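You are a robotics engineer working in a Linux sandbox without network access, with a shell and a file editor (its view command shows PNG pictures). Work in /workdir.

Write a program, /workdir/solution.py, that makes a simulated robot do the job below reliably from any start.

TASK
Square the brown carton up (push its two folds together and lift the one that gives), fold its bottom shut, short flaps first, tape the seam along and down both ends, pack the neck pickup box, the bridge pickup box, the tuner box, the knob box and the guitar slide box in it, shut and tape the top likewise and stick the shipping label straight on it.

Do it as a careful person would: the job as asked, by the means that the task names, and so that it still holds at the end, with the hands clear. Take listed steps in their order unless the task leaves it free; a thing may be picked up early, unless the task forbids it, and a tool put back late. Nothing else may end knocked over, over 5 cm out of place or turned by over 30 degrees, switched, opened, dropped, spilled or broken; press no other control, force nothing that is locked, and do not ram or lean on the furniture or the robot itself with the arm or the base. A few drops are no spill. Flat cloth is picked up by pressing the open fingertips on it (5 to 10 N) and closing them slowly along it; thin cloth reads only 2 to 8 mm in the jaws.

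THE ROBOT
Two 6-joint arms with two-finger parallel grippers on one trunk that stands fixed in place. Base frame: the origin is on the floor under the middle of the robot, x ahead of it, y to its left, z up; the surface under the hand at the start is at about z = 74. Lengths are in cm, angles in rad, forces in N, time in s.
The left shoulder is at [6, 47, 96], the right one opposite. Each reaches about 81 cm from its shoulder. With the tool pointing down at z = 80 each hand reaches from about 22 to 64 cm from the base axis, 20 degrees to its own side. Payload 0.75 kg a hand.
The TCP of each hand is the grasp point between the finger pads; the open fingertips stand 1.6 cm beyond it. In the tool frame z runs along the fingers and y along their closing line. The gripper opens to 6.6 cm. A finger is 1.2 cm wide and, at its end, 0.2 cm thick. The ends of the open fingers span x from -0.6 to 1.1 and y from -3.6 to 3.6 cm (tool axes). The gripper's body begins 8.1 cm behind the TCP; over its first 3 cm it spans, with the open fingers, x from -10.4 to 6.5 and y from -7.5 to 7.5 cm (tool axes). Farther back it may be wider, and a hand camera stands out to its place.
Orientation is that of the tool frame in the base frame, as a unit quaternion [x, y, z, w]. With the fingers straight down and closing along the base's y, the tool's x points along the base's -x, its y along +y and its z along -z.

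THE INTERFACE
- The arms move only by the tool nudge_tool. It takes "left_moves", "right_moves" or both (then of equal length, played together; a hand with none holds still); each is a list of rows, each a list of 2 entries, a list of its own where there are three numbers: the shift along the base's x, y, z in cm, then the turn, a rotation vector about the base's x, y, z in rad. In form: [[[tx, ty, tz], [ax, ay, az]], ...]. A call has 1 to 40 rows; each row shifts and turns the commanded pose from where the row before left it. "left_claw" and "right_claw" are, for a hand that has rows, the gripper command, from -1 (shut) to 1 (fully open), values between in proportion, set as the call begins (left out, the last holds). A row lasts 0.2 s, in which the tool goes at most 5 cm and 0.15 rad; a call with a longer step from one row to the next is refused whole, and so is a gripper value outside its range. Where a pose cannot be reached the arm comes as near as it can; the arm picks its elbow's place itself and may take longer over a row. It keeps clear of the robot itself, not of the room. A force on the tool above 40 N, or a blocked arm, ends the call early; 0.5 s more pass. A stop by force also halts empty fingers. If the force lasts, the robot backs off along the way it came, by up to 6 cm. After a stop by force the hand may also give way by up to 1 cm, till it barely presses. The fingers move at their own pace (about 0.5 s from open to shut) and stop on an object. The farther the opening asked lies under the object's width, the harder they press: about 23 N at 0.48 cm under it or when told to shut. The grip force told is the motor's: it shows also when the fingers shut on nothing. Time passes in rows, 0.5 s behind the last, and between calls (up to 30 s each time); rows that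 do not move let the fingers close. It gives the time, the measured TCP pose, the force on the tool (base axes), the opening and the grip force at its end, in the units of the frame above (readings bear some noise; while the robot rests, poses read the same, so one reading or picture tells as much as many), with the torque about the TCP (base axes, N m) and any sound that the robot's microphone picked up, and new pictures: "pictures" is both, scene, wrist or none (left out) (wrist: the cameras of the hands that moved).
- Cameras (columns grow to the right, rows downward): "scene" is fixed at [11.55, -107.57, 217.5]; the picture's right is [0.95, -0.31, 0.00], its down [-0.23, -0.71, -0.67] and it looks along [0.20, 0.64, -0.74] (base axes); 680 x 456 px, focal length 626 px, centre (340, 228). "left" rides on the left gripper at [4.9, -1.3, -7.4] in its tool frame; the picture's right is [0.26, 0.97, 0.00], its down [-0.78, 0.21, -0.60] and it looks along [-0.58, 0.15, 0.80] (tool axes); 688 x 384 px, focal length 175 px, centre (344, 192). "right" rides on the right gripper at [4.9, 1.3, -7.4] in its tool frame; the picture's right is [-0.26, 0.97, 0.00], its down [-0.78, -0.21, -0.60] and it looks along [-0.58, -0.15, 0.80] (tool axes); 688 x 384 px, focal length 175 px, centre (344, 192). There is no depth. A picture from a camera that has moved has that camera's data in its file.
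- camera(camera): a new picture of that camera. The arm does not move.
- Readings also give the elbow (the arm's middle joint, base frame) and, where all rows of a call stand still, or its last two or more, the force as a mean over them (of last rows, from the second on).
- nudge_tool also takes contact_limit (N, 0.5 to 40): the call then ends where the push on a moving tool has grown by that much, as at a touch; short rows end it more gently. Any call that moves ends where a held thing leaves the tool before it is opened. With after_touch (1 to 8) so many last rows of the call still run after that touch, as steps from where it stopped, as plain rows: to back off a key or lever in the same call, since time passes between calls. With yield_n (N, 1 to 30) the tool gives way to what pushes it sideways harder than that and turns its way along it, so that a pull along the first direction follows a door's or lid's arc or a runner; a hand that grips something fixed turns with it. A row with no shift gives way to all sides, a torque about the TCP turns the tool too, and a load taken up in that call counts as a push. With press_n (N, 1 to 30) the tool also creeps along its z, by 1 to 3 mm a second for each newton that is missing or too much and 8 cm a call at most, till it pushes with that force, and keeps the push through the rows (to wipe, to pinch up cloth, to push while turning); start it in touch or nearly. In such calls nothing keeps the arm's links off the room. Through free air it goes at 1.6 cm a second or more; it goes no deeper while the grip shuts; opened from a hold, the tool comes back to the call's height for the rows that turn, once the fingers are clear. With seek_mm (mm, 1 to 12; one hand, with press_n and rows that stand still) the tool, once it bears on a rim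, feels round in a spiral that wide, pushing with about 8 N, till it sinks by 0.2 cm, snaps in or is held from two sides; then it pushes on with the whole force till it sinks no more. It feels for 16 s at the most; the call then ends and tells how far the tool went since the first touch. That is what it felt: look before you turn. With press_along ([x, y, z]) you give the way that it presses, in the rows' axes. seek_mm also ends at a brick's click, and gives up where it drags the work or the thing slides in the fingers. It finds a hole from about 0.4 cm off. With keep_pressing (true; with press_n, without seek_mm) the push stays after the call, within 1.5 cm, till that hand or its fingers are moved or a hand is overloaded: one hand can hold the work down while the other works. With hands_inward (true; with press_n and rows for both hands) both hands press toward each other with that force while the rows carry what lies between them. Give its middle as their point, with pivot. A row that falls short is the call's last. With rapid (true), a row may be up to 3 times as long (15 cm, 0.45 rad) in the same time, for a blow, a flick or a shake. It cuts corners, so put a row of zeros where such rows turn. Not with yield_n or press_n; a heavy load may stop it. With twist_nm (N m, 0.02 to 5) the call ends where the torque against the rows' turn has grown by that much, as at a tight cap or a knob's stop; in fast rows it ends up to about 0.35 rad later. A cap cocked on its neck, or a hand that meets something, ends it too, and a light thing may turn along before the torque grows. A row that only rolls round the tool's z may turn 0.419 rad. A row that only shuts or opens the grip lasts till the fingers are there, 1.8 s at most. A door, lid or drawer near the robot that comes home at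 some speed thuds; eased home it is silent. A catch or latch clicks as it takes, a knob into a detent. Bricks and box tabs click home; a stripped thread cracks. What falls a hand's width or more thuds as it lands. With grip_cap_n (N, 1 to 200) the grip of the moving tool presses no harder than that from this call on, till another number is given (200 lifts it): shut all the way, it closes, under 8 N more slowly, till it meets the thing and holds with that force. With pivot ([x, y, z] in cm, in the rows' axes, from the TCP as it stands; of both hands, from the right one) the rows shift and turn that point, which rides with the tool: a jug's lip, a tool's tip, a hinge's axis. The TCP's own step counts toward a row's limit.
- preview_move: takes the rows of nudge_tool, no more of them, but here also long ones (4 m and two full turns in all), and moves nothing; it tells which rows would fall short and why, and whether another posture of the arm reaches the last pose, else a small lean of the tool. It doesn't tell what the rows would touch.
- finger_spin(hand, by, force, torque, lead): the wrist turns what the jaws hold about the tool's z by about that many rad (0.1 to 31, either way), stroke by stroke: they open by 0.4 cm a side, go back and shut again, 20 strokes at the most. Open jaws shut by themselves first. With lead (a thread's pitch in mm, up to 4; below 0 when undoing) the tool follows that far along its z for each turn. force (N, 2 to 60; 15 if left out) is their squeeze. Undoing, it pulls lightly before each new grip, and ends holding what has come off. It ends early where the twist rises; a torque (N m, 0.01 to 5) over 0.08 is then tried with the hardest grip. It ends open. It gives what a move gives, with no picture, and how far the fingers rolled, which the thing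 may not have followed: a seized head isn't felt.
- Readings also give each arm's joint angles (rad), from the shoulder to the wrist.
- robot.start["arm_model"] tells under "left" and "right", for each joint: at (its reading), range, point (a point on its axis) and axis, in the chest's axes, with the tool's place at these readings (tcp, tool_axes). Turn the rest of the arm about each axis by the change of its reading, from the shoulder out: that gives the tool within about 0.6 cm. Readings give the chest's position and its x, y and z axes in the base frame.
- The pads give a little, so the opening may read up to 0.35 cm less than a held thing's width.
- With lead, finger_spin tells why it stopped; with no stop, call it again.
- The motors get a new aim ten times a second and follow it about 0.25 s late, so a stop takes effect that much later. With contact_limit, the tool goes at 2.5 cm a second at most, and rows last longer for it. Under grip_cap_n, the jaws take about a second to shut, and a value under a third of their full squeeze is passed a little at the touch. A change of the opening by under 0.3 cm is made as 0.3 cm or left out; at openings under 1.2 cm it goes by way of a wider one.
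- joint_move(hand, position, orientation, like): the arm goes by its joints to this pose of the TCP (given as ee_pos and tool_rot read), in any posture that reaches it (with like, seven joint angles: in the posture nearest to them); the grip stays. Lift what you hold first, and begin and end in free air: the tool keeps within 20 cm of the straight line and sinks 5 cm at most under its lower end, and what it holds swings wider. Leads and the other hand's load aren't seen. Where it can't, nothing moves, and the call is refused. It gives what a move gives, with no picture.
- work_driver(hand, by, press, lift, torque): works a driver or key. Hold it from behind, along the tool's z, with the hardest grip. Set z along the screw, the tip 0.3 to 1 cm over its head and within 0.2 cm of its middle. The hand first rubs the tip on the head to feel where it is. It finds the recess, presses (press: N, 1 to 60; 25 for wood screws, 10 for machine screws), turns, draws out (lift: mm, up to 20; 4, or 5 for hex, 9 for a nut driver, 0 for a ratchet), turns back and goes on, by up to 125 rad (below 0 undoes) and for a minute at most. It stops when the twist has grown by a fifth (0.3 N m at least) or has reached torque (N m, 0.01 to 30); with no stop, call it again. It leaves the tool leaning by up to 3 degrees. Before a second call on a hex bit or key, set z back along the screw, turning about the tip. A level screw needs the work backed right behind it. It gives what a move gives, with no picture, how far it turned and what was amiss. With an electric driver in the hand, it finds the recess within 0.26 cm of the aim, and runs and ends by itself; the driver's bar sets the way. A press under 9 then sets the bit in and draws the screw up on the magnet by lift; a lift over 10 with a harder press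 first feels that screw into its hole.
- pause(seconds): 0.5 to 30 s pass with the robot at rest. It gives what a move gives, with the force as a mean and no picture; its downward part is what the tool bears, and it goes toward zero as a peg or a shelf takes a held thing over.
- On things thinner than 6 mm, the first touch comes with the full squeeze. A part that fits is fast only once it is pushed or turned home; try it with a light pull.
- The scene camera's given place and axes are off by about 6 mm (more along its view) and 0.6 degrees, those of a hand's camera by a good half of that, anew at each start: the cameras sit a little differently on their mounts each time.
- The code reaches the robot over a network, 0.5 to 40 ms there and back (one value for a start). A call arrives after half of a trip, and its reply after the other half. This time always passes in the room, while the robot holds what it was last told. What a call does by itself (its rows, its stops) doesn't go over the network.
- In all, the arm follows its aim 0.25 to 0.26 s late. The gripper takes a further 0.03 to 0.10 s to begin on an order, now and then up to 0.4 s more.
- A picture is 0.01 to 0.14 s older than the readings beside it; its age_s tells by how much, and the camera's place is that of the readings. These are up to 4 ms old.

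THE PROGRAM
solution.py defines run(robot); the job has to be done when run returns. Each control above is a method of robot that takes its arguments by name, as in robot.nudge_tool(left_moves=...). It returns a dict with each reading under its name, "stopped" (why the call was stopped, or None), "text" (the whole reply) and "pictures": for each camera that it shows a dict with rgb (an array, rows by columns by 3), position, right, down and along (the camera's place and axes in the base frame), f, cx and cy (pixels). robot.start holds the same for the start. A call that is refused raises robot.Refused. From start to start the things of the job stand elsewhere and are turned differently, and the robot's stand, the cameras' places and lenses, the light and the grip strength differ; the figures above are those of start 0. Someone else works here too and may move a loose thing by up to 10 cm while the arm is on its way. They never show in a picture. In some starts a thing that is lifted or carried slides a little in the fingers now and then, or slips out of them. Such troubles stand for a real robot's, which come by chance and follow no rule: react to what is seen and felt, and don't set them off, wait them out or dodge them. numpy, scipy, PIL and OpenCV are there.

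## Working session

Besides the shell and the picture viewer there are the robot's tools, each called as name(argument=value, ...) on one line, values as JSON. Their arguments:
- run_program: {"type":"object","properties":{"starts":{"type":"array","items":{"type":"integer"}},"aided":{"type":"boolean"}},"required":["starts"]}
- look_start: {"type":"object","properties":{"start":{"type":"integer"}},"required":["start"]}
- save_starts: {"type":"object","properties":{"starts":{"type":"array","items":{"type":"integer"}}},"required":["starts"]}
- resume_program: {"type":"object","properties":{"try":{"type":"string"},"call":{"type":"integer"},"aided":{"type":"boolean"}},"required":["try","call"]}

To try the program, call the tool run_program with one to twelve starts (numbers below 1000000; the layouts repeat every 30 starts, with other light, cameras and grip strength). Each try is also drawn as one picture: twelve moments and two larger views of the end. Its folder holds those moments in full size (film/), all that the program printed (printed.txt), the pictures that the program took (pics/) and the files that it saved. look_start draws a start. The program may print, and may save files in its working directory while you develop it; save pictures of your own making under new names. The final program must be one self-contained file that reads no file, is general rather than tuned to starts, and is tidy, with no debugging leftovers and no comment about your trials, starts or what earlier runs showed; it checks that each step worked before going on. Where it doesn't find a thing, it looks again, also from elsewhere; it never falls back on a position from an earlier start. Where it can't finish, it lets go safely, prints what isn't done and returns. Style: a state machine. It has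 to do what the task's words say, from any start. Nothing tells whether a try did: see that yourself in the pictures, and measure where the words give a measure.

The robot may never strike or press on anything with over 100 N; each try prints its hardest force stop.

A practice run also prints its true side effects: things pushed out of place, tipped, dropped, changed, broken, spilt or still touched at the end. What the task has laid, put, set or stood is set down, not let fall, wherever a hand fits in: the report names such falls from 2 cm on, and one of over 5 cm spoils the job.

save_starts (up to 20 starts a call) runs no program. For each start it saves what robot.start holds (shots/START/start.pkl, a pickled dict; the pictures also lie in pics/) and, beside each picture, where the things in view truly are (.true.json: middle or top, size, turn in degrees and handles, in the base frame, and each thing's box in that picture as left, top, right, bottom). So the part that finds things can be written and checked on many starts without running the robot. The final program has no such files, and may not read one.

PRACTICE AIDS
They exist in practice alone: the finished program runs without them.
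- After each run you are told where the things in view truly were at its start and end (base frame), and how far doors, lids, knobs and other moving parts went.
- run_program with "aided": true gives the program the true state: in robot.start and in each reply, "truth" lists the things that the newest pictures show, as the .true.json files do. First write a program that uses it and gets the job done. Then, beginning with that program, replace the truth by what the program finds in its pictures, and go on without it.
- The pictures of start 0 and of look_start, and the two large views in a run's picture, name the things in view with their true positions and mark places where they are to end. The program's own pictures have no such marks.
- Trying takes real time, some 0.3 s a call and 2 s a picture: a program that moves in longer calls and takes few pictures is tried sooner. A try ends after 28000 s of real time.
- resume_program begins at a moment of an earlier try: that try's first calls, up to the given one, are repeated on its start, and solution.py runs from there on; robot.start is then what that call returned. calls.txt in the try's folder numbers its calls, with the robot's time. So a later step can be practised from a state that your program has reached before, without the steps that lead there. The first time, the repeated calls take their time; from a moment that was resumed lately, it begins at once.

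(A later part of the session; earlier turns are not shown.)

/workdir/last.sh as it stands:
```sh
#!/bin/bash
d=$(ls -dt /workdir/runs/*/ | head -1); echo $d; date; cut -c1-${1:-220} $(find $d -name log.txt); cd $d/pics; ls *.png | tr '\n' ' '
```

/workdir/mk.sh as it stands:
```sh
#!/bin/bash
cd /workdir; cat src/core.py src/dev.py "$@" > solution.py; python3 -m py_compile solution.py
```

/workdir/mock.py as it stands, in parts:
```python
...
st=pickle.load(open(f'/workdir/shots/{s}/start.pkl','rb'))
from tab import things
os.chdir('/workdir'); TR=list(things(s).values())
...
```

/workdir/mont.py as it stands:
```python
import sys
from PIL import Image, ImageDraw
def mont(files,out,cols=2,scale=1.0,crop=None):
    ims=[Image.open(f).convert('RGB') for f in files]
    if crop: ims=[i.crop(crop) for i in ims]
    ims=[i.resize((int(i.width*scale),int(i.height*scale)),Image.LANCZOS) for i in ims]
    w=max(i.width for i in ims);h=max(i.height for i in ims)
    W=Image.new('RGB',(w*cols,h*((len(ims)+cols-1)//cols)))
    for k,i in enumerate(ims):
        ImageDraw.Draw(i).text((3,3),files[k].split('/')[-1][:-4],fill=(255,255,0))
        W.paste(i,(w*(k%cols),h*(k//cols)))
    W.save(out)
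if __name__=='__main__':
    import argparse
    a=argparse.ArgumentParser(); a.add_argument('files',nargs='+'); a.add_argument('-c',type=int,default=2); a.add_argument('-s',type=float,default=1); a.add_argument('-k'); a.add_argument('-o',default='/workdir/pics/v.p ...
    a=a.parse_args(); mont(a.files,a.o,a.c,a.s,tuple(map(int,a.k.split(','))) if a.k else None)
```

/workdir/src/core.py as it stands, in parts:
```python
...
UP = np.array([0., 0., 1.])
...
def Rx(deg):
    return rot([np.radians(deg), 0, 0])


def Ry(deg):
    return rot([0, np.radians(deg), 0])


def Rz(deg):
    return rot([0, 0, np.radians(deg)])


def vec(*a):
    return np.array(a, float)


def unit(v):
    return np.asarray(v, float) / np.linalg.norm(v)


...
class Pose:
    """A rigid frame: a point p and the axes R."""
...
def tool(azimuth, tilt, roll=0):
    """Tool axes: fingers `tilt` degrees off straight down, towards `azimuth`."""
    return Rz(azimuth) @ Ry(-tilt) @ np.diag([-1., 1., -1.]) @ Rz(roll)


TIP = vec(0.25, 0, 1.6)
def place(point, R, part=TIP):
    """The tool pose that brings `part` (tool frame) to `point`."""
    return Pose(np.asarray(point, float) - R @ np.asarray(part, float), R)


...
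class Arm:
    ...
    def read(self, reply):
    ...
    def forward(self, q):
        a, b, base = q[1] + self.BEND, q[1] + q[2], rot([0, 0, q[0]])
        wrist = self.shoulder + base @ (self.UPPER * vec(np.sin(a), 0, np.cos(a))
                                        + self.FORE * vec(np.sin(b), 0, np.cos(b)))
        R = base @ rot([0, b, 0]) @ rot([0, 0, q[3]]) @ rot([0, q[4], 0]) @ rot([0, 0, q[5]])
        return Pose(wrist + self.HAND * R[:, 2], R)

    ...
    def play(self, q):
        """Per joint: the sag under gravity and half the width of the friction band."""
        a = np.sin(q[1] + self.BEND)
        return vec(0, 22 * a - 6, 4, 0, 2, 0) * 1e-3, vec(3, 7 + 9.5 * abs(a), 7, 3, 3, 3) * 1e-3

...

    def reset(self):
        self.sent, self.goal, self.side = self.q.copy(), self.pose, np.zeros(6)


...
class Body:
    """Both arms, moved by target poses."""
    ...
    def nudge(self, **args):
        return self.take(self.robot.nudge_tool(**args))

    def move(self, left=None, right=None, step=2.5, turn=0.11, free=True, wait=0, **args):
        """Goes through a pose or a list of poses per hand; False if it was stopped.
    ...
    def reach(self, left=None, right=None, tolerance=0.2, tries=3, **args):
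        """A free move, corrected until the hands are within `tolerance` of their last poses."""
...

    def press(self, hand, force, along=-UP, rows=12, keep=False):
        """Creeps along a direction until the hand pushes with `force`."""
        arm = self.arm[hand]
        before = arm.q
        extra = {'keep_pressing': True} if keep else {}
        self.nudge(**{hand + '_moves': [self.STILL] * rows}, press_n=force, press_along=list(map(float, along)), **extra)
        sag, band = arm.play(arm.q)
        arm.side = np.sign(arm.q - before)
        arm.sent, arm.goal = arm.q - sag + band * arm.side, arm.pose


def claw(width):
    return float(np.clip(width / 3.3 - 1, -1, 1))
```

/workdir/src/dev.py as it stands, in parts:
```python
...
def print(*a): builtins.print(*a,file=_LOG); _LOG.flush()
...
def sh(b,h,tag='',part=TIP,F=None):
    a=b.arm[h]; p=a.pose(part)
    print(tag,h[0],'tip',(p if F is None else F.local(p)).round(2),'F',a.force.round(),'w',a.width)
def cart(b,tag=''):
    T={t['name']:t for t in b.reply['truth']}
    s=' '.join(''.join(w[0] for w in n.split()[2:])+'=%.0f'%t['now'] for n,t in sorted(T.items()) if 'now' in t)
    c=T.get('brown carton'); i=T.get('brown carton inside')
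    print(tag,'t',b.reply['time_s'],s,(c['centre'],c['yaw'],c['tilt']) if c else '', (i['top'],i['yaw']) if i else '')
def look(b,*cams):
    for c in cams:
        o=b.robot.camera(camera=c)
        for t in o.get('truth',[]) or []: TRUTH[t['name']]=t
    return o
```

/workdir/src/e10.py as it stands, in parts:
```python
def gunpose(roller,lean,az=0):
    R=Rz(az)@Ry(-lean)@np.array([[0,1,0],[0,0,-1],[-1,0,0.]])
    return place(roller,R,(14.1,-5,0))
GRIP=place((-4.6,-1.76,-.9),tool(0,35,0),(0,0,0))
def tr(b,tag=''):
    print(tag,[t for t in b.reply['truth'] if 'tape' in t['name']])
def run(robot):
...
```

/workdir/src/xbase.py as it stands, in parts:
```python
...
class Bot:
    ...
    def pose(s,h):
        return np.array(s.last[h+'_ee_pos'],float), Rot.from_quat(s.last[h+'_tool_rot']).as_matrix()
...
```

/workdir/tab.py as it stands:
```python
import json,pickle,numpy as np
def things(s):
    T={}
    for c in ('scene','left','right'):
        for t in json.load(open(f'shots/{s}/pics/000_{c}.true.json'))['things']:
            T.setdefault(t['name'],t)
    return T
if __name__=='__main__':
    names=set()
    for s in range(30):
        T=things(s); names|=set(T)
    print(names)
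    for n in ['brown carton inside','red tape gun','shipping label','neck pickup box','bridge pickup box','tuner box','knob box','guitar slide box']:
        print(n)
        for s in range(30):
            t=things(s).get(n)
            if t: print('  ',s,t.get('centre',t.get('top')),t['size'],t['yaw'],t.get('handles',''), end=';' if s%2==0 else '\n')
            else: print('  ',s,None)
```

```bash
cd /workdir; d=runs/024_start9/pics; python3 mont.py $d/009_right.png $d/022_left.png $d/023_right.png $d/031_scene.png -c 2 -s 1
```

```text
(no output)
```

View /workdir/pics/v.png

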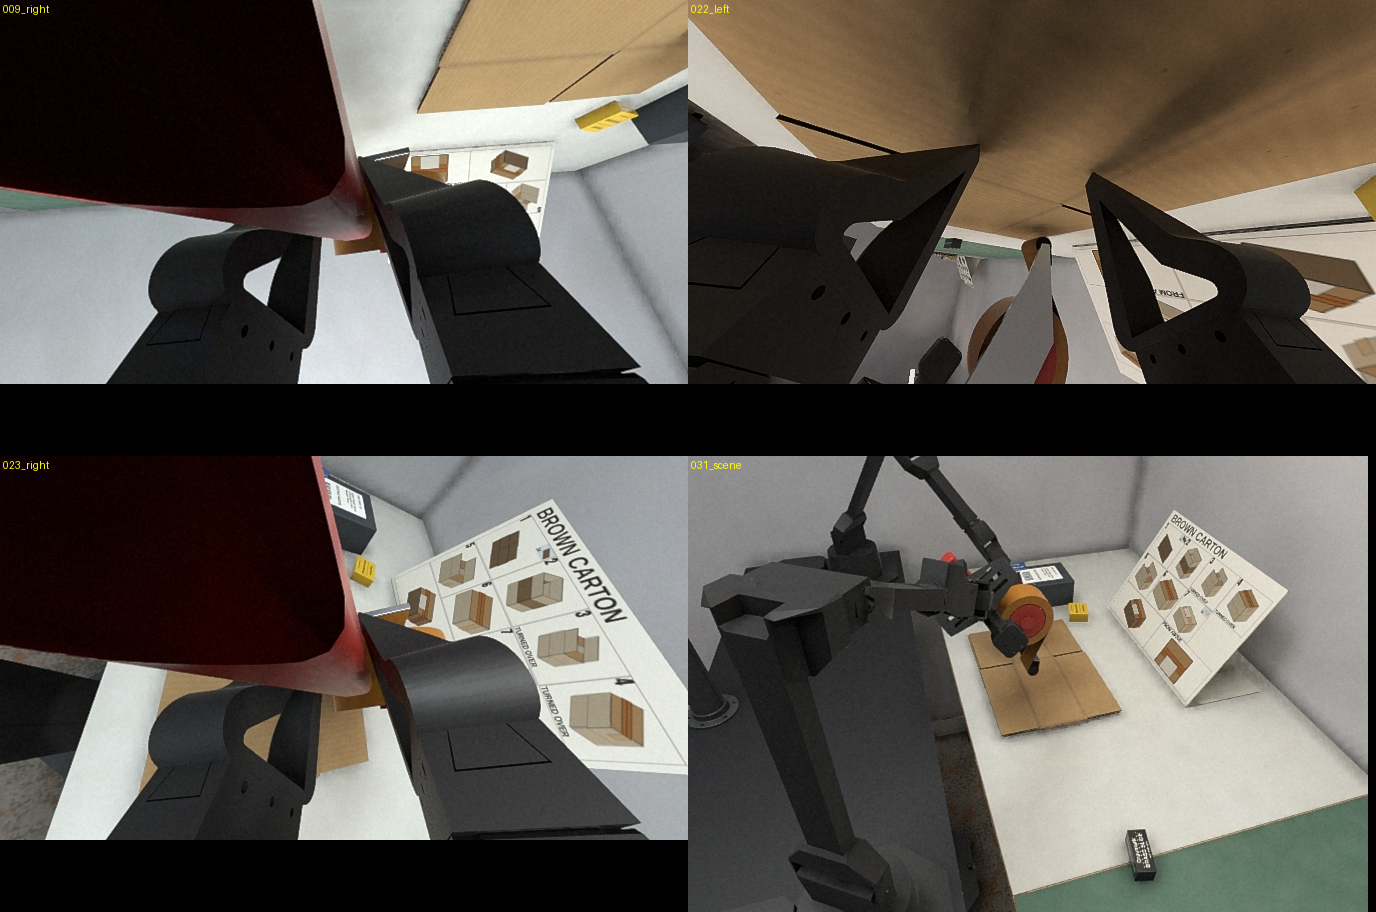

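```bash
cd /workdir; sed -n 14,22p runs/024_start9/calls.txt; python3 - <<'E'
s=open('src/e10.py').read().split('def run')[0]
s=s.replace("print(tag,[t for t in b.reply['truth'] if 'tape' in t['name']])","print(tag,[(t['name'],t.get('centre'),t.get('size') if 'gun' not in t['name'] else '',t.get('foot_top_z'),t.get('handles')) for t in b.reply['truth'] if 'tape' in t['name']])")
open('src/gunx.py','w').write(s)
E
cat > src/e11.py <<'E'
def run(robot):
    b=Body(robot)
    look(b,'scene')
    for i in range(2): b.press('right',6); sh(b,'right'); tr(b)
    look(b,'left','scene')
    for i in range(3):
        b.nudge(right_moves=[[[-.6,0,0],[0,0,0]]]*7,press_n=6,press_along=[0,0,-1]); sh(b,'right'); look(b,'left','scene'); tr(b)
    b.right.reset()
    b.move(right=b.right.goal+vec(-2,0,6),step=.6,free=False,pictures='both'); sh(b,'right'); look(b,'left'); tr(b)
E
./mk.sh src/gunx.py src/e11.py; python3 mock.py 9
```

```text
14 22.8 s nudge_tool
15 23.5 s nudge_tool
16 24.6 s nudge_tool
17 24.6 s camera
18 27.6 s nudge_tool
19 27.6 s camera
20 27.7 s camera
21 27.7 s camera
22 29.7 s nudge_tool
mock: margin 0 right [ 29.   1. 103.] [ 1.13  0.82  0.36 -0.    1.97  1.13]
mock: margin 1 right [ 29.   1. 103.] [ 1.13  0.82  0.36 -0.    1.97  1.13]
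mock ok 6 calls 14 s
```

resume_program(try="024_start9", call=18, aided=true)

```text
start 9: the program ran to its end; ended at 43 s after 16 calls; force stops 0; side effects: ship carton left is still touched; ship gun is still touched; picture: runs/025_start9/film.png
truly, at the start (base frame, cm): brown carton middle [43.8, 14.0, 74.2], turned -90.0 degrees; neck pickup box middle [50.1, 52.0, 75.8], turned -2.0 degrees; brown carton inside top [39.3, 14.0, 82.3], turned -90.0 degrees; bridge pickup box middle [35.5, 34.9, 75.8], turned 162.0 degrees; tuner box middle [28.7, 44.9, 75.7], turned 91.0 degrees; knob box middle [61.7, 25.6, 75.3], turned -106.0 degrees; guitar slide box middle [45.7, -43.9, 75.5], turned 77.0 degrees; shipping label middle [54.3, 38.0, 81.5], turned -90.0 degrees; brown carton back bottom flap middle [34.7, -2.0, 75.1], turned to 0.0 degrees (shut 90.0, open 0.0); brown carton right bottom flap middle [35.1, -5.0, 74.5], turned to -0.0 degrees (shut 90.0, open 0.0); label feeder middle [56.9, 38.0, 77.7], turned -90.0 degrees; brown carton front bottom flap middle [34.7, 14.0, 74.2], turned to 0.0 degrees (shut 90.0, open 0.0); brown carton back wall middle [43.8, -2.0, 75.1], turned to 178.0 degrees (shut 90.0, open 0.0); brown carton left bottom flap middle [35.1, 17.0, 74.8], turned to 0.0 degrees (shut 90.0, open 0.0); brown carton right wall middle [43.8, -5.0, 74.5], turned to 2.0 degrees (shut 90.0, open 0.0); brown carton left wall middle [43.8, 17.0, 74.8], turned to 2.0 degrees (shut 90.0, open 0.0)
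truly, at the end (base frame, cm): neck pickup box middle [50.1, 52.0, 75.8], turned -2.0 degrees; brown carton inside top [39.4, 13.9, 82.3], turned -90.0 degrees; bridge pickup box middle [35.5, 34.9, 75.8], turned 162.0 degrees; tuner box middle [28.7, 44.9, 75.7], turned 91.0 degrees; knob box middle [61.7, 25.6, 75.3], turned -106.0 degrees; guitar slide box middle [45.7, -43.9, 75.5], turned 77.0 degrees; shipping label middle [54.3, 38.0, 81.5], turned -90.0 degrees; brown carton left wall middle [43.9, 16.9, 74.8], turned to 2.0 degrees (shut 90.0, open 0.0); red tape gun middle [34.3, -3.6, 90.2], turned -23.0 degrees; brown carton left bottom flap middle [35.2, 16.9, 74.8], turned to 0.0 degrees (shut 90.0, open 0.0); brown carton left top flap middle [52.6, 16.9, 74.8], turned to 0.0 degrees (shut 90.0, open 0.0); brown carton back wall middle [43.9, -2.1, 75.1], turned to 178.0 degrees (shut 90.0, open 0.0); brown carton back bottom flap middle [34.8, -2.1, 75.1], turned to 0.0 degrees (shut 90.0, open 0.0); brown carton back top flap middle [53.0, -2.1, 75.1], turned to 0.4 degrees (shut 90.0, open 0.0); brown carton right bottom flap middle [35.2, -5.1, 74.4], turned to -0.0 degrees (shut 90.0, open 0.0); brown carton right wall middle [43.9, -5.1, 74.5], turned to 2.0 degrees (shut 90.0, open 0.0)
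truly, parts that move: brown carton back bottom flap turns from 90 (shut) to 0 (open) degrees: 0 at the start, 0 to 0 on the way, 0 at the end; brown carton right bottom flap turns from 90 (shut) to 0 (open) degrees: -0 at the start, -0 to -0 on the way, -0 at the end; brown carton front bottom flap turns from 90 (shut) to 0 (open) degrees: 0 at the start, 0 to 0.1 on the way, 0.1 at the end; brown carton back wall turns from 90 (shut) to 0 (open) degrees: 178 at the start, 178 to 178 on the way, 178 at the end; brown carton left bottom flap turns from 90 (shut) to 0 (open) degrees: 0 at the start, 0 to 0 on the way, 0 at the end; brown carton right wall turns from 90 (shut) to 0 (open) degrees: 2 at the start, 2 to 2 on the way, 2 at the end; brown carton left wall turns from 90 (shut) to 0 (open) degrees: 2 at the start, 2 to 2 on the way, 2 at the end; brown carton left top flap turns from 90 (shut) to 0 (open) degrees: 0 at the start, 0 to 0 on the way, 0 at the end
```

```bash
cd /workdir; ./last.sh 400
```

```text
/workdir/runs/025_start9/
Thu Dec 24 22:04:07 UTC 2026
 r tip [46.22 -0.41 93.29] F [-2. -1.  5.] w 2.2
 [('red tape gun', [49.2, -1.9, 90.7], '', [74.7, 106.7], [[42.1, -2.2, 97.0]])]
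 r tip [46.19 -0.38 93.14] F [0. 0. 6.] w 2.2
 [('red tape gun', [49.2, -1.9, 90.7], '', [74.7, 106.6], [[42.0, -2.2, 96.9]])]
 r tip [42.1  -0.35 91.09] F [ 8.  6. -1.] w 2.39
 [('red tape gun', [45.4, -1.8, 89.5], '', [74.6, 104.5], [[37.2, -2.2, 94.3]])]
 r tip [38.03 -0.41 89.22] F [6. 6. 1.] w 2.51
 [('red tape gun', [41.3, -2.1, 88.5], '', [74.4, 102.6], [[32.6, -1.7, 92.2]])]
 r tip [33.88 -0.37 87.41] F [4. 5. 2.] w 2.74
 [('red tape gun', [37.0, -2.2, 87.4], '', [74.4, 100.3], [[27.9, -1.5, 90.0]])]
 r tip [31.5  -0.68 92.06] F [  6.   9. -10.] w 2.17
 [('red tape gun', [34.3, -3.6, 90.2], '', [74.4, 106.1], [[27.0, -1.5, 96.0]])]
024_scene.png 028_left.png 029_scene.png 031_left.png 032_scene.png 034_left.png 035_scene.png 037_left.png 038_scene.png 039_right.png 039_scene.png 040_left.png 
```

```bash
cd /workdir; d=runs/025_start9/pics; python3 mont.py $d/029_scene.png $d/032_scene.png $d/038_scene.png $d/039_scene.png -c 2 -s 2.5 -k 240,100,480,320 -o pics/a.png;  python3 mont.py $d/028_left.png $d/031_left.png $d/037_left.png $d/040_left.png -c 4 -s 2 -k 270,190,420,384 -o pics/b.png; python3 -c "
from PIL import Image
a=Image.open('pics/a.png');b=Image.open('pics/b.png');w=Image.new('RGB',(1200,a.height+b.height));w.paste(a,(0,0));w.paste(b,(0,a.height));w.save('pics/v.png')"
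```

```text
(no output)
```

View /workdir/pics/v.png

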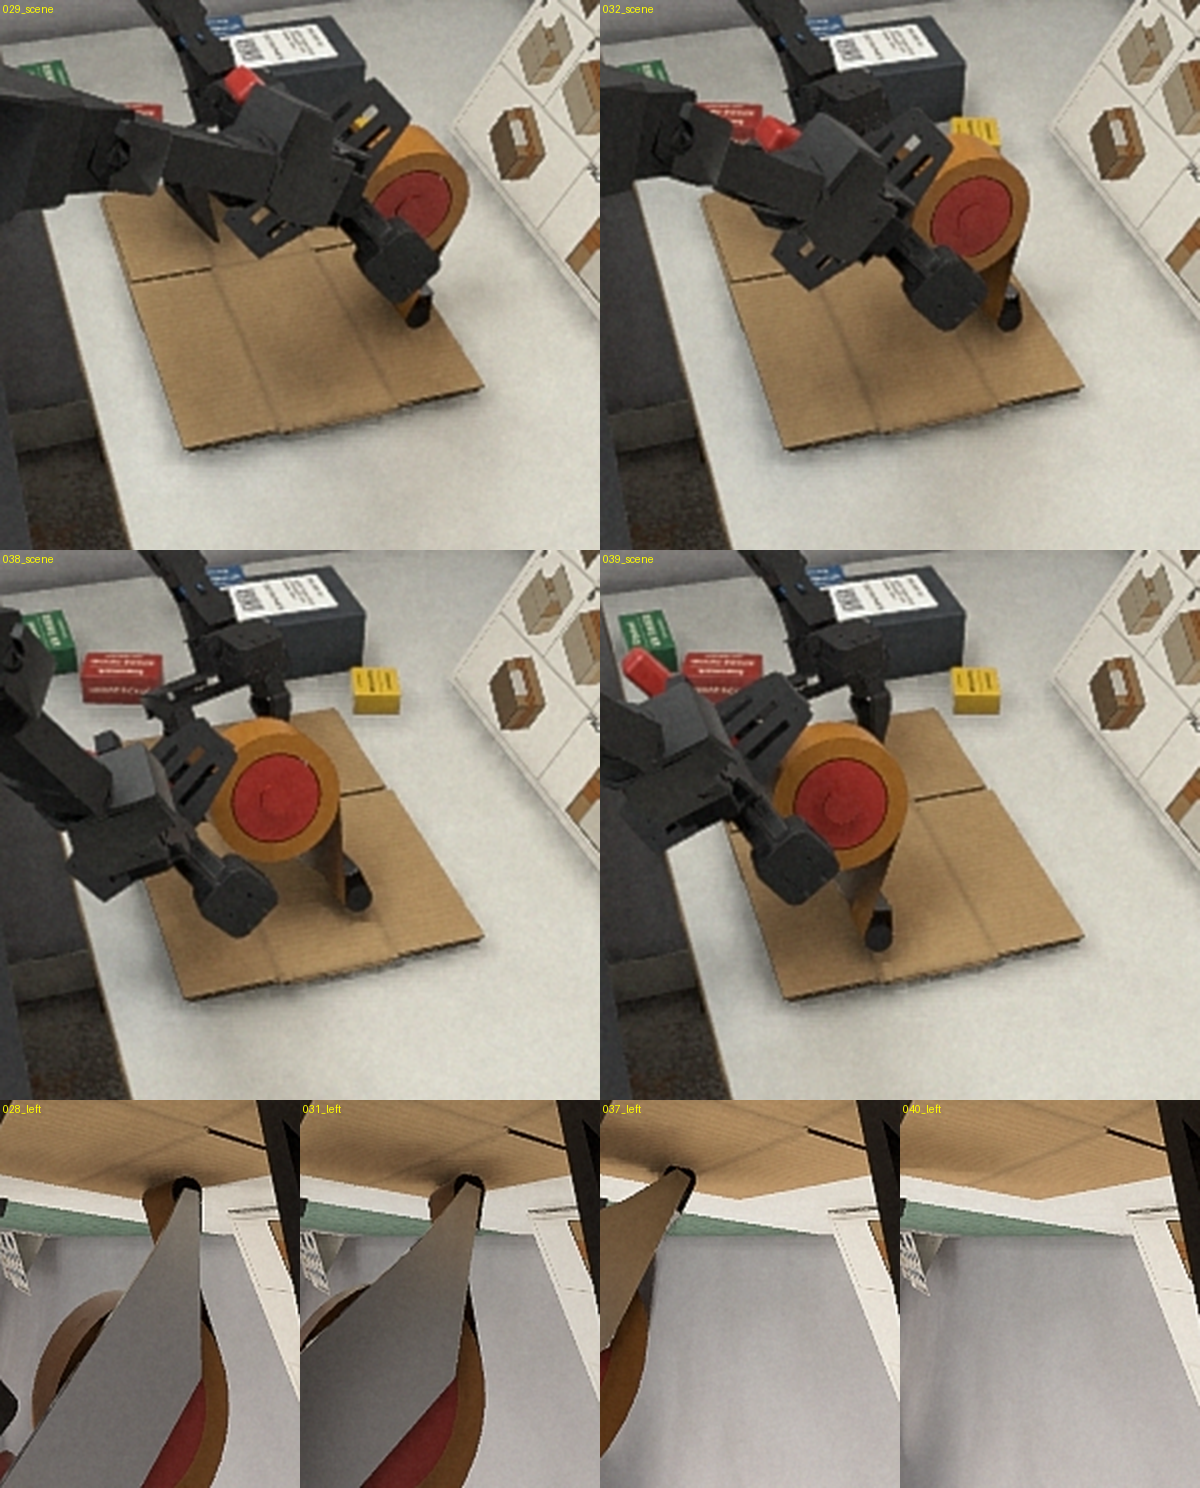

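```bash
cd /workdir; cat > src/e11.py <<'E'
def run(robot):
    b=Body(robot)
    look(b,'scene')
    b.move(right=b.right.goal+UP*4,left=b.left.goal+UP*4)
    RL=tool(-90,45,0)
    b.move(left=place((44,23.5,78),RL)); b.press('left',8,keep=True)
    def stroke(p,lean,d,f,n=8):
        b.move(right=gunpose(vec(*p)+UP*3,lean)@GRIP); b.reach(right=gunpose(p,lean)@GRIP)
        b.press('right',f,rows=16); sh(b,'right'); tr(b)
        b.nudge(right_moves=[[[d,0,0],[0,0,0]]]*n,press_n=f,press_along=[0,0,-1]); sh(b,'right'); tr(b); look(b,'left','scene')
        b.right.reset()
        b.move(right=b.right.goal+UP*5,step=1.); look(b,'left','scene'); tr(b)
    stroke((46,-4,78),-10,-.8,10)
    stroke((40,4,78),0,.8,8)
    stroke((44,16,78),8,-.8,8)
E
./mk.sh src/gunx.py src/e11.py; python3 mock.py 9
```

```text
Traceback (most recent call last):
  File "/workdir/mock.py", line 32, in <module>
    r=R();G['run'](r);print('mock ok',r.n,'calls',round(r.o['time_s']),'s')
          ~~~~~~~~^^^
  File "/workdir/solution.py", line 313, in run
    b.move(right=b.right.goal+UP*4,left=b.left.goal+UP*4)
    ~~~~~~^^^^^^^^^^^^^^^^^^^^^^^^^^^^^^^^^^^^^^^^^^^^^^^
  File "/workdir/solution.py", line 234, in move
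    self.nudge(**{h + '_moves': self.arm[h].rows(p[i:i + 40]) for h, p in dense.items()}, **args)
                                ~~~~~~~~~~~~~~~~^^^^^^^^^^^^^
  File "/workdir/solution.py", line 166, in rows
    raise Failed('the %s hand cannot reach %s' % (self.name, pose.p.round()))
<run_path>.Failed: the right hand cannot reach [ 29.   1. 105.]
```

```bash
cd /workdir; sed -i "s/^from tab import things/from tab import things\nif len(sys.argv)>2: st['right_ee_pos']=[35,-15,92]/" mock.py; python3 mock.py 9 r
```

```text
Traceback (most recent call last):
  File "/workdir/mock.py", line 33, in <module>
    r=R();G['run'](r);print('mock ok',r.n,'calls',round(r.o['time_s']),'s')
          ~~~~~~~~^^^
  File "/workdir/solution.py", line 324, in run
    stroke((44,16,78),8,-.8,8)
    ~~~~~~^^^^^^^^^^^^^^^^^^^^
  File "/workdir/solution.py", line 317, in stroke
    b.move(right=gunpose(vec(*p)+UP*3,lean)@GRIP); b.reach(right=gunpose(p,lean)@GRIP)
    ~~~~~~^^^^^^^^^^^^^^^^^^^^^^^^^^^^^^^^^^^^^^^
  File "/workdir/solution.py", line 234, in move
    self.nudge(**{h + '_moves': self.arm[h].rows(p[i:i + 40]) for h, p in dense.items()}, **args)
                                ~~~~~~~~~~~~~~~~^^^^^^^^^^^^^
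  File "/workdir/solution.py", line 166, in rows
    raise Failed('the %s hand cannot reach %s' % (self.name, pose.p.round()))
<run_path>.Failed: the right hand cannot reach [ 46.  13. 101.]
```

```bash
cd /workdir; sed -i "s/stroke((44,16,78),8,-.8,8)/stroke((42,16,78),20,-.7,8)/" src/e11.py; ./mk.sh src/gunx.py src/e11.py; python3 mock.py 9 r
```

```text
mock ok 27 calls 46 s
```

resume_program(try="024_start9", call=18, aided=true)

```text
start 9: the program ran to its end; ended at 71 s after 40 calls; force stops 1, the hardest at 40 N; side effects: ship carton left is still touched; ship gun is still touched; picture: runs/026_start9/film.png
truly, at the start (base frame, cm): brown carton middle [43.8, 14.0, 74.2], turned -90.0 degrees; neck pickup box middle [50.1, 52.0, 75.8], turned -2.0 degrees; brown carton inside top [39.3, 14.0, 82.3], turned -90.0 degrees; bridge pickup box middle [35.5, 34.9, 75.8], turned 162.0 degrees; tuner box middle [28.7, 44.9, 75.7], turned 91.0 degrees; knob box middle [61.7, 25.6, 75.3], turned -106.0 degrees; guitar slide box middle [45.7, -43.9, 75.5], turned 77.0 degrees; shipping label middle [54.3, 38.0, 81.5], turned -90.0 degrees; brown carton back bottom flap middle [34.7, -2.0, 75.1], turned to 0.0 degrees (shut 90.0, open 0.0); brown carton right bottom flap middle [35.1, -5.0, 74.5], turned to -0.0 degrees (shut 90.0, open 0.0); label feeder middle [56.9, 38.0, 77.7], turned -90.0 degrees; brown carton front bottom flap middle [34.7, 14.0, 74.2], turned to 0.0 degrees (shut 90.0, open 0.0); brown carton back wall middle [43.8, -2.0, 75.1], turned to 178.0 degrees (shut 90.0, open 0.0); brown carton left bottom flap middle [35.1, 17.0, 74.8], turned to 0.0 degrees (shut 90.0, open 0.0); brown carton right wall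 middle [43.8, -5.0, 74.5], turned to 2.0 degrees (shut 90.0, open 0.0); brown carton left wall middle [43.8, 17.0, 74.8], turned to 2.0 degrees (shut 90.0, open 0.0)
truly, at the end (base frame, cm): brown carton middle [44.1, 13.7, 74.2], turned -90.0 degrees; neck pickup box middle [50.1, 52.0, 75.8], turned -2.0 degrees; brown carton inside top [39.6, 13.8, 82.3], turned -90.0 degrees; bridge pickup box middle [35.5, 34.9, 75.8], turned 162.0 degrees; tuner box middle [28.7, 44.9, 75.7], turned 91.0 degrees; knob box middle [61.7, 25.6, 75.3], turned -106.0 degrees; guitar slide box middle [45.7, -43.9, 75.5], turned 77.0 degrees; shipping label middle [54.3, 38.0, 81.5], turned -90.0 degrees; brown carton left wall middle [44.1, 16.7, 74.8], turned to 2.0 degrees (shut 90.0, open 0.0); red tape gun middle [36.2, 16.4, 92.9], turned 0.0 degrees; brown carton left bottom flap middle [35.3, 16.8, 74.8], turned to 0.0 degrees (shut 90.0, open 0.0); brown carton left top flap middle [52.8, 16.7, 74.8], turned to 0.0 degrees (shut 90.0, open 0.0); brown carton front bottom flap middle [34.9, 13.8, 74.2], turned to 0.1 degrees (shut 90.0, open 0.0); brown carton front top flap middle [53.2, 13.7, 74.2], turned to 0.0 degrees (shut 90.0, open 0.0); label feeder middle [56.9, 38.0, 77.7], turned -90.0 degrees; brown carton back wall middle [44.0, -2.3, 75.1], turned to 178.0 degrees (shut 90.0, open 0.0)
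truly, parts that move: brown carton back bottom flap turns from 90 (shut) to 0 (open) degrees: 0 at the start, 0 to 0.4 on the way, 0.4 at the end; brown carton right bottom flap turns from 90 (shut) to 0 (open) degrees: -0 at the start, -0 to -0 on the way, -0 at the end; brown carton front bottom flap turns from 90 (shut) to 0 (open) degrees: 0 at the start, 0 to 0.1 on the way, 0.1 at the end; brown carton back wall turns from 90 (shut) to 0 (open) degrees: 178 at the start, 178 to 178 on the way, 178 at the end; brown carton left bottom flap turns from 90 (shut) to 0 (open) degrees: 0 at the start, 0 to 0 on the way, 0 at the end; brown carton right wall turns from 90 (shut) to 0 (open) degrees: 2 at the start, 2 to 2 on the way, 2 at the end; brown carton left wall turns from 90 (shut) to 0 (open) degrees: 2 at the start, 2 to 2 on the way, 2 at the end; brown carton left top flap turns from 90 (shut) to 0 (open) degrees: 0 at the start, 0 to 0 on the way, 0 at the end
```

```bash
cd /workdir; ./last.sh 400
```

```text
/workdir/runs/026_start9/
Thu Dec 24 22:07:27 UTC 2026
 r tip [52.86 -1.83 94.72] F [9. 4. 8.] w 2.2
 [('red tape gun', [53.4, -3.7, 89.8], '', [73.7, 105.9], [[52.9, -3.6, 99.3]])]
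 r tip [46.24 -1.81 92.16] F [11.  6.  4.] w 2.55
 [('red tape gun', [45.5, -4.8, 87.9], '', [71.1, 104.6], [[47.3, -2.7, 96.9]])]
 [('red tape gun', [46.8, -3.9, 91.4], '', [75.5, 107.4], [[46.0, -3.7, 100.9]])]
 r tip [43.07  6.76 95.3 ] F [4. 5. 6.] w 2.2
 [('red tape gun', [44.2, 4.7, 90.9], '', [75.2, 106.6], [[42.1, 5.0, 100.1]])]
 r tip [48.78  7.05 94.86] F [-11.  -8.   4.] w 2.32
 [('red tape gun', [49.6, 4.7, 90.4], '', [74.6, 106.3], [[48.3, 5.7, 99.8]])]
 [('red tape gun', [50.5, 4.6, 93.0], '', [77.4, 108.5], [[48.6, 4.8, 102.3]])]
STOP stopped in row 3 (right hand): the force on the tool passed its limit at 40 N (the reading
 r tip [39.08 18.38 94.34] F [4. 6. 3.] w 2.2
 [('red tape gun', [41.5, 16.7, 91.2], '', [74.6, 107.8], [[36.0, 16.4, 99.0]])]
 r tip [34.32 18.21 92.11] F [ 6. 10. -0.] w 2.36
 [('red tape gun', [37.3, 16.6, 90.3], '', [74.4, 106.2], [[29.9, 16.4, 96.3]])]
 [('red tape gun', [36.2, 16.4, 92.9], '', [76.3, 109.5], [[30.4, 16.3, 100.4]])]
025_scene.png 039_left.png 040_scene.png 042_left.png 043_scene.png 052_left.png 053_scene.png 055_left.png 056_scene.png 066_left.png 067_scene.png 069_left.png 070_scene.png 
```

```bash
cd /workdir; d=runs/026_start9/pics; python3 mont.py $d/043_scene.png $d/056_scene.png $d/070_scene.png -c 3 -s 2 -k 240,100,480,320 -o pics/a.png;  python3 mont.py $d/055_left.png $d/069_left.png -c 2 -s 1 -o pics/b.png; cat > cat2.py <<'E'
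from PIL import Image
a=Image.open('pics/a.png');b=Image.open('pics/b.png');w=Image.new('RGB',(max(a.width,b.width),a.height+b.height));w.paste(a,(0,0));w.paste(b,(0,a.height));w.save('pics/v.png')
E
python3 cat2.py
```

```text
(no output)
```

View /workdir/pics/v.png

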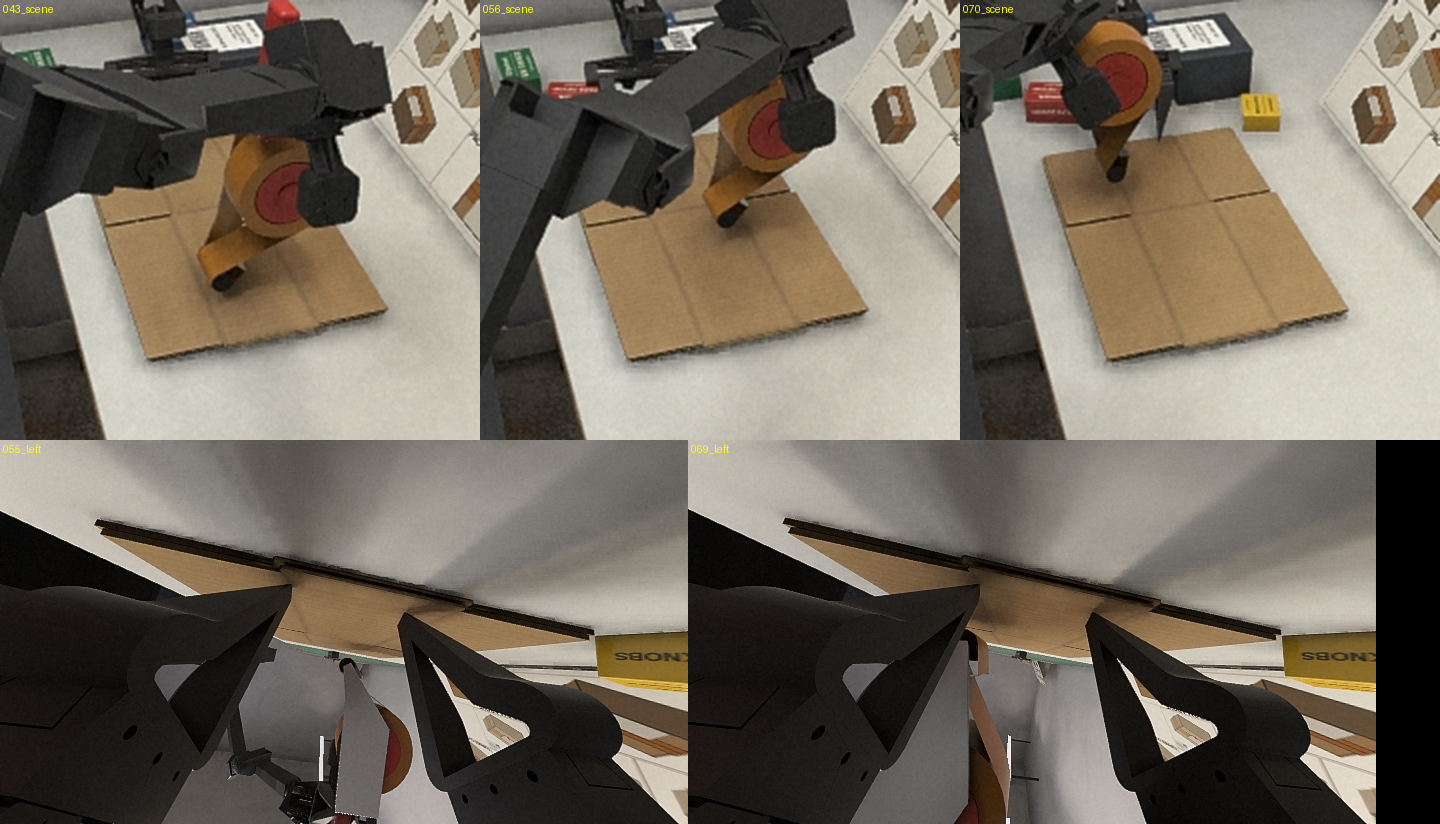

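```bash
cd /workdir; cat >> src/dev.py <<'E'
CAMS={'left':(vec(4.9,-1.3,-7.4),np.array([[.26,.97,0],[-.78,.21,-.6],[-.58,.15,.8]])),'right':(vec(4.9,1.3,-7.4),np.array([[-.26,.97,0],[-.78,-.21,-.6],[-.58,-.15,.8]]))}
def aim(h,tgt,dist,R,px=(344,120)):
    c,A=CAMS[h]; d=unit(A.T@vec((px[0]-344)/175,(px[1]-192)/175,1))
    return place(tgt,R,c+dist*d)
E
cat > src/e11.py <<'E'
def run(robot):
    b=Body(robot)
    b.move(right=b.right.goal+UP*6,left=b.left.goal+vec(0,8,16))
    N=vec(42,6,92)
    for k,(G,R) in enumerate([(Rz(50),tool(-130,10,0)),(Rz(50),tool(-130,70,0)),(Rz(50)@Rx(60),tool(-130,15,0)),(Rz(50)@Rx(-60),tool(-130,15,0))]):
        b.move(left=aim('left',N,14,R,(344,70)))
        b.reach(right=place(N,G,(14.1,-5,0))@GRIP)
        b.reach(left=aim('left',N,6.5,R,(344,70))); look(b,'left')
        b.move(left=aim('left',N,14,R,(344,70)))
E
./mk.sh src/gunx.py src/e11.py; python3 mock.py 9 r
```

```text
mock: margin 1 left [ 40.   2. 100.] [-0.85  0.89  0.38 -0.18  1.84  1.37]
mock: margin 10 left [41.  3. 98.] [-0.84  0.9   0.41 -0.18  1.82  1.37]
mock ok 41 calls 49 s
```

```bash
cd /workdir; cat > src/e11.py <<'E'
def run(robot):
    b=Body(robot)
    b.move(right=b.right.goal+UP*6,left=b.left.goal+vec(0,12,12))
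    N=vec(42,10,88); R=tool(-30,5,0)
    far=aim('left',N,8,R,(344,40))+vec(0,8,6)
    b.move(left=far)
    for k,G in enumerate([Rz(60),Rz(60)@Rx(65),Rz(60)@Rx(-65),Rz(60)@Ry(25)]):
        b.reach(right=place(N,G,(14.1,-5,0))@GRIP)
        b.reach(left=aim('left',N,8,R,(344,40))); look(b,'left')
        b.move(left=far)
E
./mk.sh src/gunx.py src/e11.py; python3 mock.py 9 r
```

```text
mock ok 35 calls 44 s
```

resume_program(try="024_start9", call=18, aided=true)

```text
start 9: the program ran to its end; ended at 67 s after 28 calls; force stops 0; side effects: ship gun is still touched; picture: runs/027_start9/film.png
truly, at the start (base frame, cm): brown carton middle [43.8, 14.0, 74.2], turned -90.0 degrees; neck pickup box middle [50.1, 52.0, 75.8], turned -2.0 degrees; brown carton inside top [39.3, 14.0, 82.3], turned -90.0 degrees; bridge pickup box middle [35.5, 34.9, 75.8], turned 162.0 degrees; tuner box middle [28.7, 44.9, 75.7], turned 91.0 degrees; knob box middle [61.7, 25.6, 75.3], turned -106.0 degrees; guitar slide box middle [45.7, -43.9, 75.5], turned 77.0 degrees; shipping label middle [54.3, 38.0, 81.5], turned -90.0 degrees; brown carton back bottom flap middle [34.7, -2.0, 75.1], turned to 0.0 degrees (shut 90.0, open 0.0); brown carton right bottom flap middle [35.1, -5.0, 74.5], turned to -0.0 degrees (shut 90.0, open 0.0); label feeder middle [56.9, 38.0, 77.7], turned -90.0 degrees; brown carton front bottom flap middle [34.7, 14.0, 74.2], turned to 0.0 degrees (shut 90.0, open 0.0); brown carton back wall middle [43.8, -2.0, 75.1], turned to 178.0 degrees (shut 90.0, open 0.0); brown carton left bottom flap middle [35.1, 17.0, 74.8], turned to 0.0 degrees (shut 90.0, open 0.0); brown carton right wall middle [43.8, -5.0, 74.5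], turned to 2.0 degrees (shut 90.0, open 0.0); brown carton left wall middle [43.8, 17.0, 74.8], turned to 2.0 degrees (shut 90.0, open 0.0)
truly, at the end (base frame, cm): neck pickup box middle [50.1, 52.0, 75.8], turned -2.0 degrees; tuner box middle [28.7, 44.9, 75.7], turned 91.0 degrees; knob box middle [61.7, 25.6, 75.3], turned -106.0 degrees; guitar slide box middle [45.7, -43.9, 75.5], turned 77.0 degrees; shipping label middle [54.3, 38.0, 81.5], turned -90.0 degrees; red tape gun middle [30.9, 1.7, 93.7], turned 64.0 degrees; brown carton back bottom flap middle [34.8, -2.1, 75.1], turned to 0.0 degrees (shut 90.0, open 0.0); brown carton left wall middle [43.9, 16.9, 74.8], turned to 2.0 degrees (shut 90.0, open 0.0); brown carton left top flap middle [52.6, 16.9, 74.8], turned to 0.0 degrees (shut 90.0, open 0.0); brown carton right bottom flap middle [35.1, -5.1, 74.5], turned to -0.0 degrees (shut 90.0, open 0.0); brown carton front top flap middle [53.0, 13.9, 74.2], turned to -0.0 degrees (shut 90.0, open 0.0); brown carton left bottom flap middle [35.1, 16.9, 74.8], turned to 0.0 degrees (shut 90.0, open 0.0); brown carton back wall middle [43.9, -2.1, 75.1], turned to 178.0 degrees (shut 90.0, open 0.0); brown carton front bottom flap middle [34.7, 13.9, 74.2], turned to 0.1 degrees (shut 90.0, open 0.0); brown carton right wall middle [43.9, -5.1, 74.5], turned to 2.0 degrees (shut 90.0, open 0.0); brown carton back top flap middle [53.0, -2.1, 75.1], turned to 0.0 degrees (shut 90.0, open 0.0)
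truly, parts that move: brown carton back bottom flap turns from 90 (shut) to 0 (open) degrees: 0 at the start, 0 to 0 on the way, 0 at the end; brown carton right bottom flap turns from 90 (shut) to 0 (open) degrees: -0 at the start, -0 to -0 on the way, -0 at the end; brown carton front bottom flap turns from 90 (shut) to 0 (open) degrees: 0 at the start, 0 to 0.1 on the way, 0.1 at the end; brown carton back wall turns from 90 (shut) to 0 (open) degrees: 178 at the start, 178 to 178 on the way, 178 at the end; brown carton left bottom flap turns from 90 (shut) to 0 (open) degrees: 0 at the start, 0 to 0 on the way, 0 at the end; brown carton right wall turns from 90 (shut) to 0 (open) degrees: 2 at the start, 2 to 2 on the way, 2 at the end; brown carton left wall turns from 90 (shut) to 0 (open) degrees: 2 at the start, 2 to 2 on the way, 2 at the end; brown carton left top flap turns from 90 (shut) to 0 (open) degrees: 0 at the start, 0 to 0 on the way, 0 at the end
```

```bash
cd /workdir; ./last.sh 400; d=$(ls -dt runs/*/ | head -1); python3 mont.py $d/pics/*left.png -c 2 -s 2.5 -k 220,0,500,160
```

```text
/workdir/runs/027_start9/
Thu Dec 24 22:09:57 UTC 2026
033_left.png 040_left.png 047_left.png 056_left.png 
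```

View /workdir/pics/v.png

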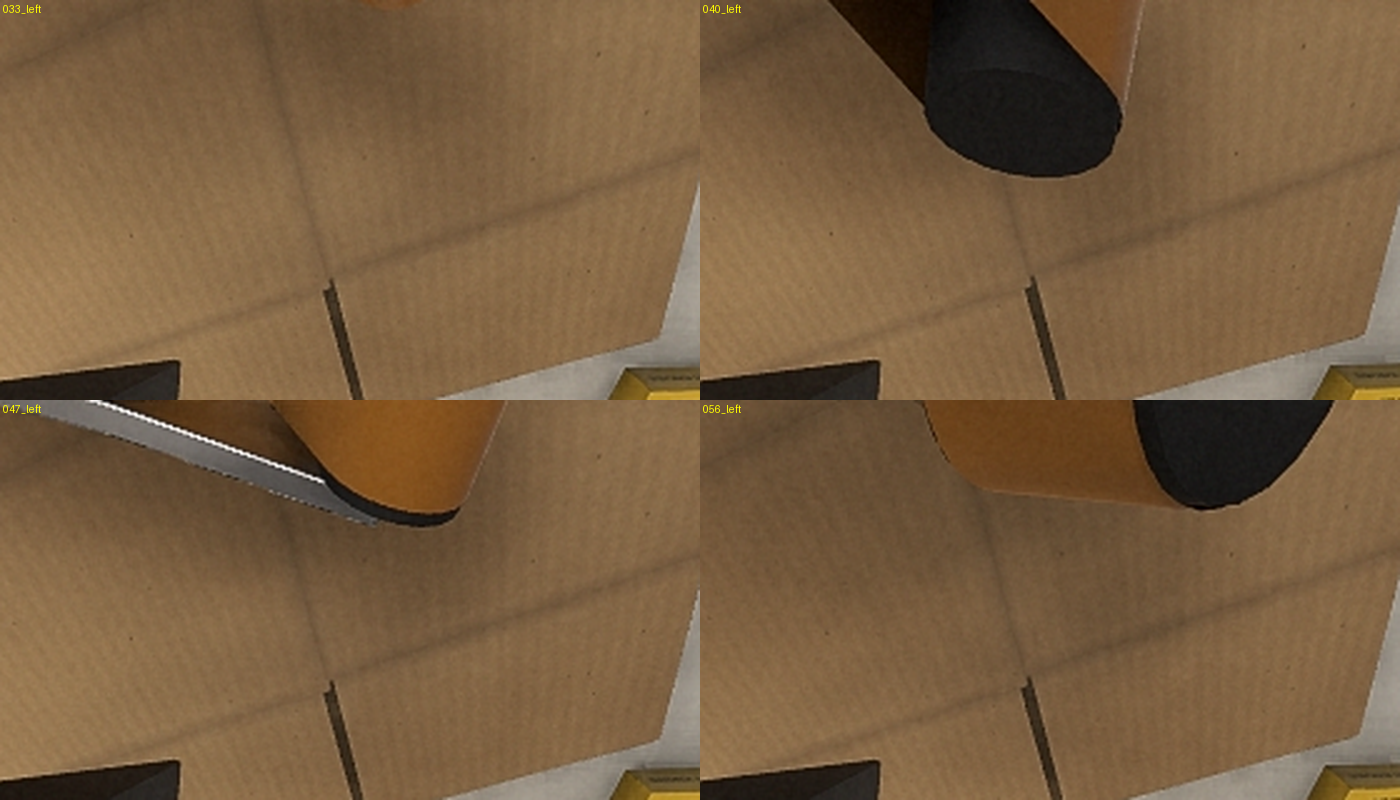

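```bash
cd /workdir; python3 - <<'E'
s=open('src/core.py').read()
a=s.index("    def press(self"); e=s.index("def claw(")
s=s[:a]+'''    def press(self, hand, force, along=-UP, rows=12, keep=False):
        """Creeps along a direction until the hand pushes with `force`."""
        arm = self.arm[hand]
        extra = {'keep_pressing': True} if keep else {}
        self.nudge(**{hand + '_moves': [self.STILL] * rows}, press_n=force, press_along=list(map(float, along)), **extra)
        arm.bear(along, force)


'''+s[e:]
s=s.replace('''    def reset(self):''','''    def bear(self, along, force):
        """After a press: the command lies beyond the friction band, in the pressing direction."""
        sag, band = self.play(self.q)
        J = np.array([self.forward(self.q + 1e-3 * e).p - self.forward(self.q).p for e in np.eye(6)]) * 10
        torque = J @ unit(along) * force
        self.side = np.clip(torque / 0.5, -1, 1)
        self.sent, self.goal = self.q - sag + band * self.side, self.pose

    def reset(self):''')
open('src/core.py','w').write(s)
E
cat >> src/dev.py <<'E'
def where(b):
    """true frame of the front wall (lying carton), from the front bottom flap"""
    o=look(b,'scene'); T={t['name']:t for t in o['truth']}
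    i=T['brown carton inside']; R=Rz(i['yaw'])
    return Pose(vec(i['top'][0],i['top'][1],74)+R@vec(0,4.5,0),R)
E
cat > src/e12.py <<'E'
def run(robot):
    b=Body(robot)
    P=where(b); U,V=P.R[:,0],P.R[:,1]; Y=P.yaw+90
    F=vec(.25,-3.3,1.6)
    RL=tool(Y-5,45,90); RR=tool(Y+70,22,105)
    b.move(left=place(P(2,-15.5,8),RL),right=place(P(29,-3,9),RR,F),left_claw=-1,right_claw=1)
    b.move(left=place(P(2,-15.5,1.5),RL),right=place(P(29,-3,1.5),RR,F))
    b.press('left',5); sh(b,'left','touch',F=P); zl=b.left.pose(TIP)[2]-74
    b.press('right',5); sh(b,'right','touch',F,P); zr=b.right.pose(F)[2]-74
    b.reach(left=place(P(2,-15,zl+.65),RL),right=place(P(28.5,-3,zr+.3),RR,F),tolerance=.15); sh(b,'left',F=P); sh(b,'right',part=F,F=P)
    b.move(left=place(P(2,-12,zl+.65),RL),step=.5); sh(b,'left',F=P); cart(b)
    b.press('left',10,keep=True,rows=8); sh(b,'left','pin',F=P); cart(b)
    P=where(b); U,V=P.R[:,0],P.R[:,1]
    b.move(right=place(P(26.2,-3,zr+.2),RR,F),step=.5,free=False); sh(b,'right',part=F,F=P); cart(b)
    def arc(a):
        t=np.radians(a); RR=tool(Y+70-a*.15,22+min(28,a*1.),105)
        return place(P(11+15.5*np.cos(t),-3,zr+15.5*np.sin(t)),RR,F-[0,0,min(1.8,a/12)])
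    for A in ((5,10),(15,20,30),(45,60),(75,90)):
        b.move(right=[arc(a) for a in A],step=.7,free=False); sh(b,'right',part=F,F=P); cart(b,A[-1])
    b.move(right=[arc(a) for a in (75,60,45)],step=1.,free=False); cart(b)
    b.move(right=b.right.goal+U*4+UP*3); cart(b)
    RL2=tool(Y-70,25,20)
    b.move(left=[b.left.goal+UP*2-V*2,place(P(-2,-17,14),tool(Y-30,35,60)),place(P(-12,0,14),RL2),place(P(-10,0,4.5),RL2)],left_claw=1); cart(b)
    b.move(left=place(P(6,0,4.5),RL2),step=1,pictures='scene'); cart(b)
    b.move(left=b.left.goal-U*4+UP*8)
    P=where(b); U,V=P.R[:,0],P.R[:,1]; Y=P.yaw+90; print(P.p,P.yaw)
    RL=tool(Y-20,52,90)
    b.move(left=[place(P(-14,-16,12),tool(Y-40,40,60)),place(P(-2,-16,4),RL),place(P(-2,-11.3,1.8),RL)],left_claw=-1)
    b.press('left',10,keep=True); sh(b,'left','pin',F=P); cart(b)
    def arc2(a):
        t=np.radians(a); RR=tool(Y+65,50,110)
        return place(P(11+13*np.cos(t)+.3*np.sin(t),-1,13*np.sin(t)-.3*np.cos(t)),RR)
    b.move(right=arc2(35)+U*4+UP*3,right_claw=-1); b.move(right=arc2(35)); cart(b)
    for top in (120,140,155):
        b.move(right=[arc2(a) for a in range(50 if top==120 else 75,top+1,5)],step=1.,free=False,pictures='scene'); sh(b,'right',F=P); cart(b,top)
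        b.move(right=[arc2(a) for a in range(top,54 if top==120 else 69,-5)],step=1.,free=False,wait=3); sh(b,'right',F=P); cart(b,'back')
E
./mk.sh src/e12.py; python3 mock.py 9
```

```text
mock ok 30 calls 94 s
```

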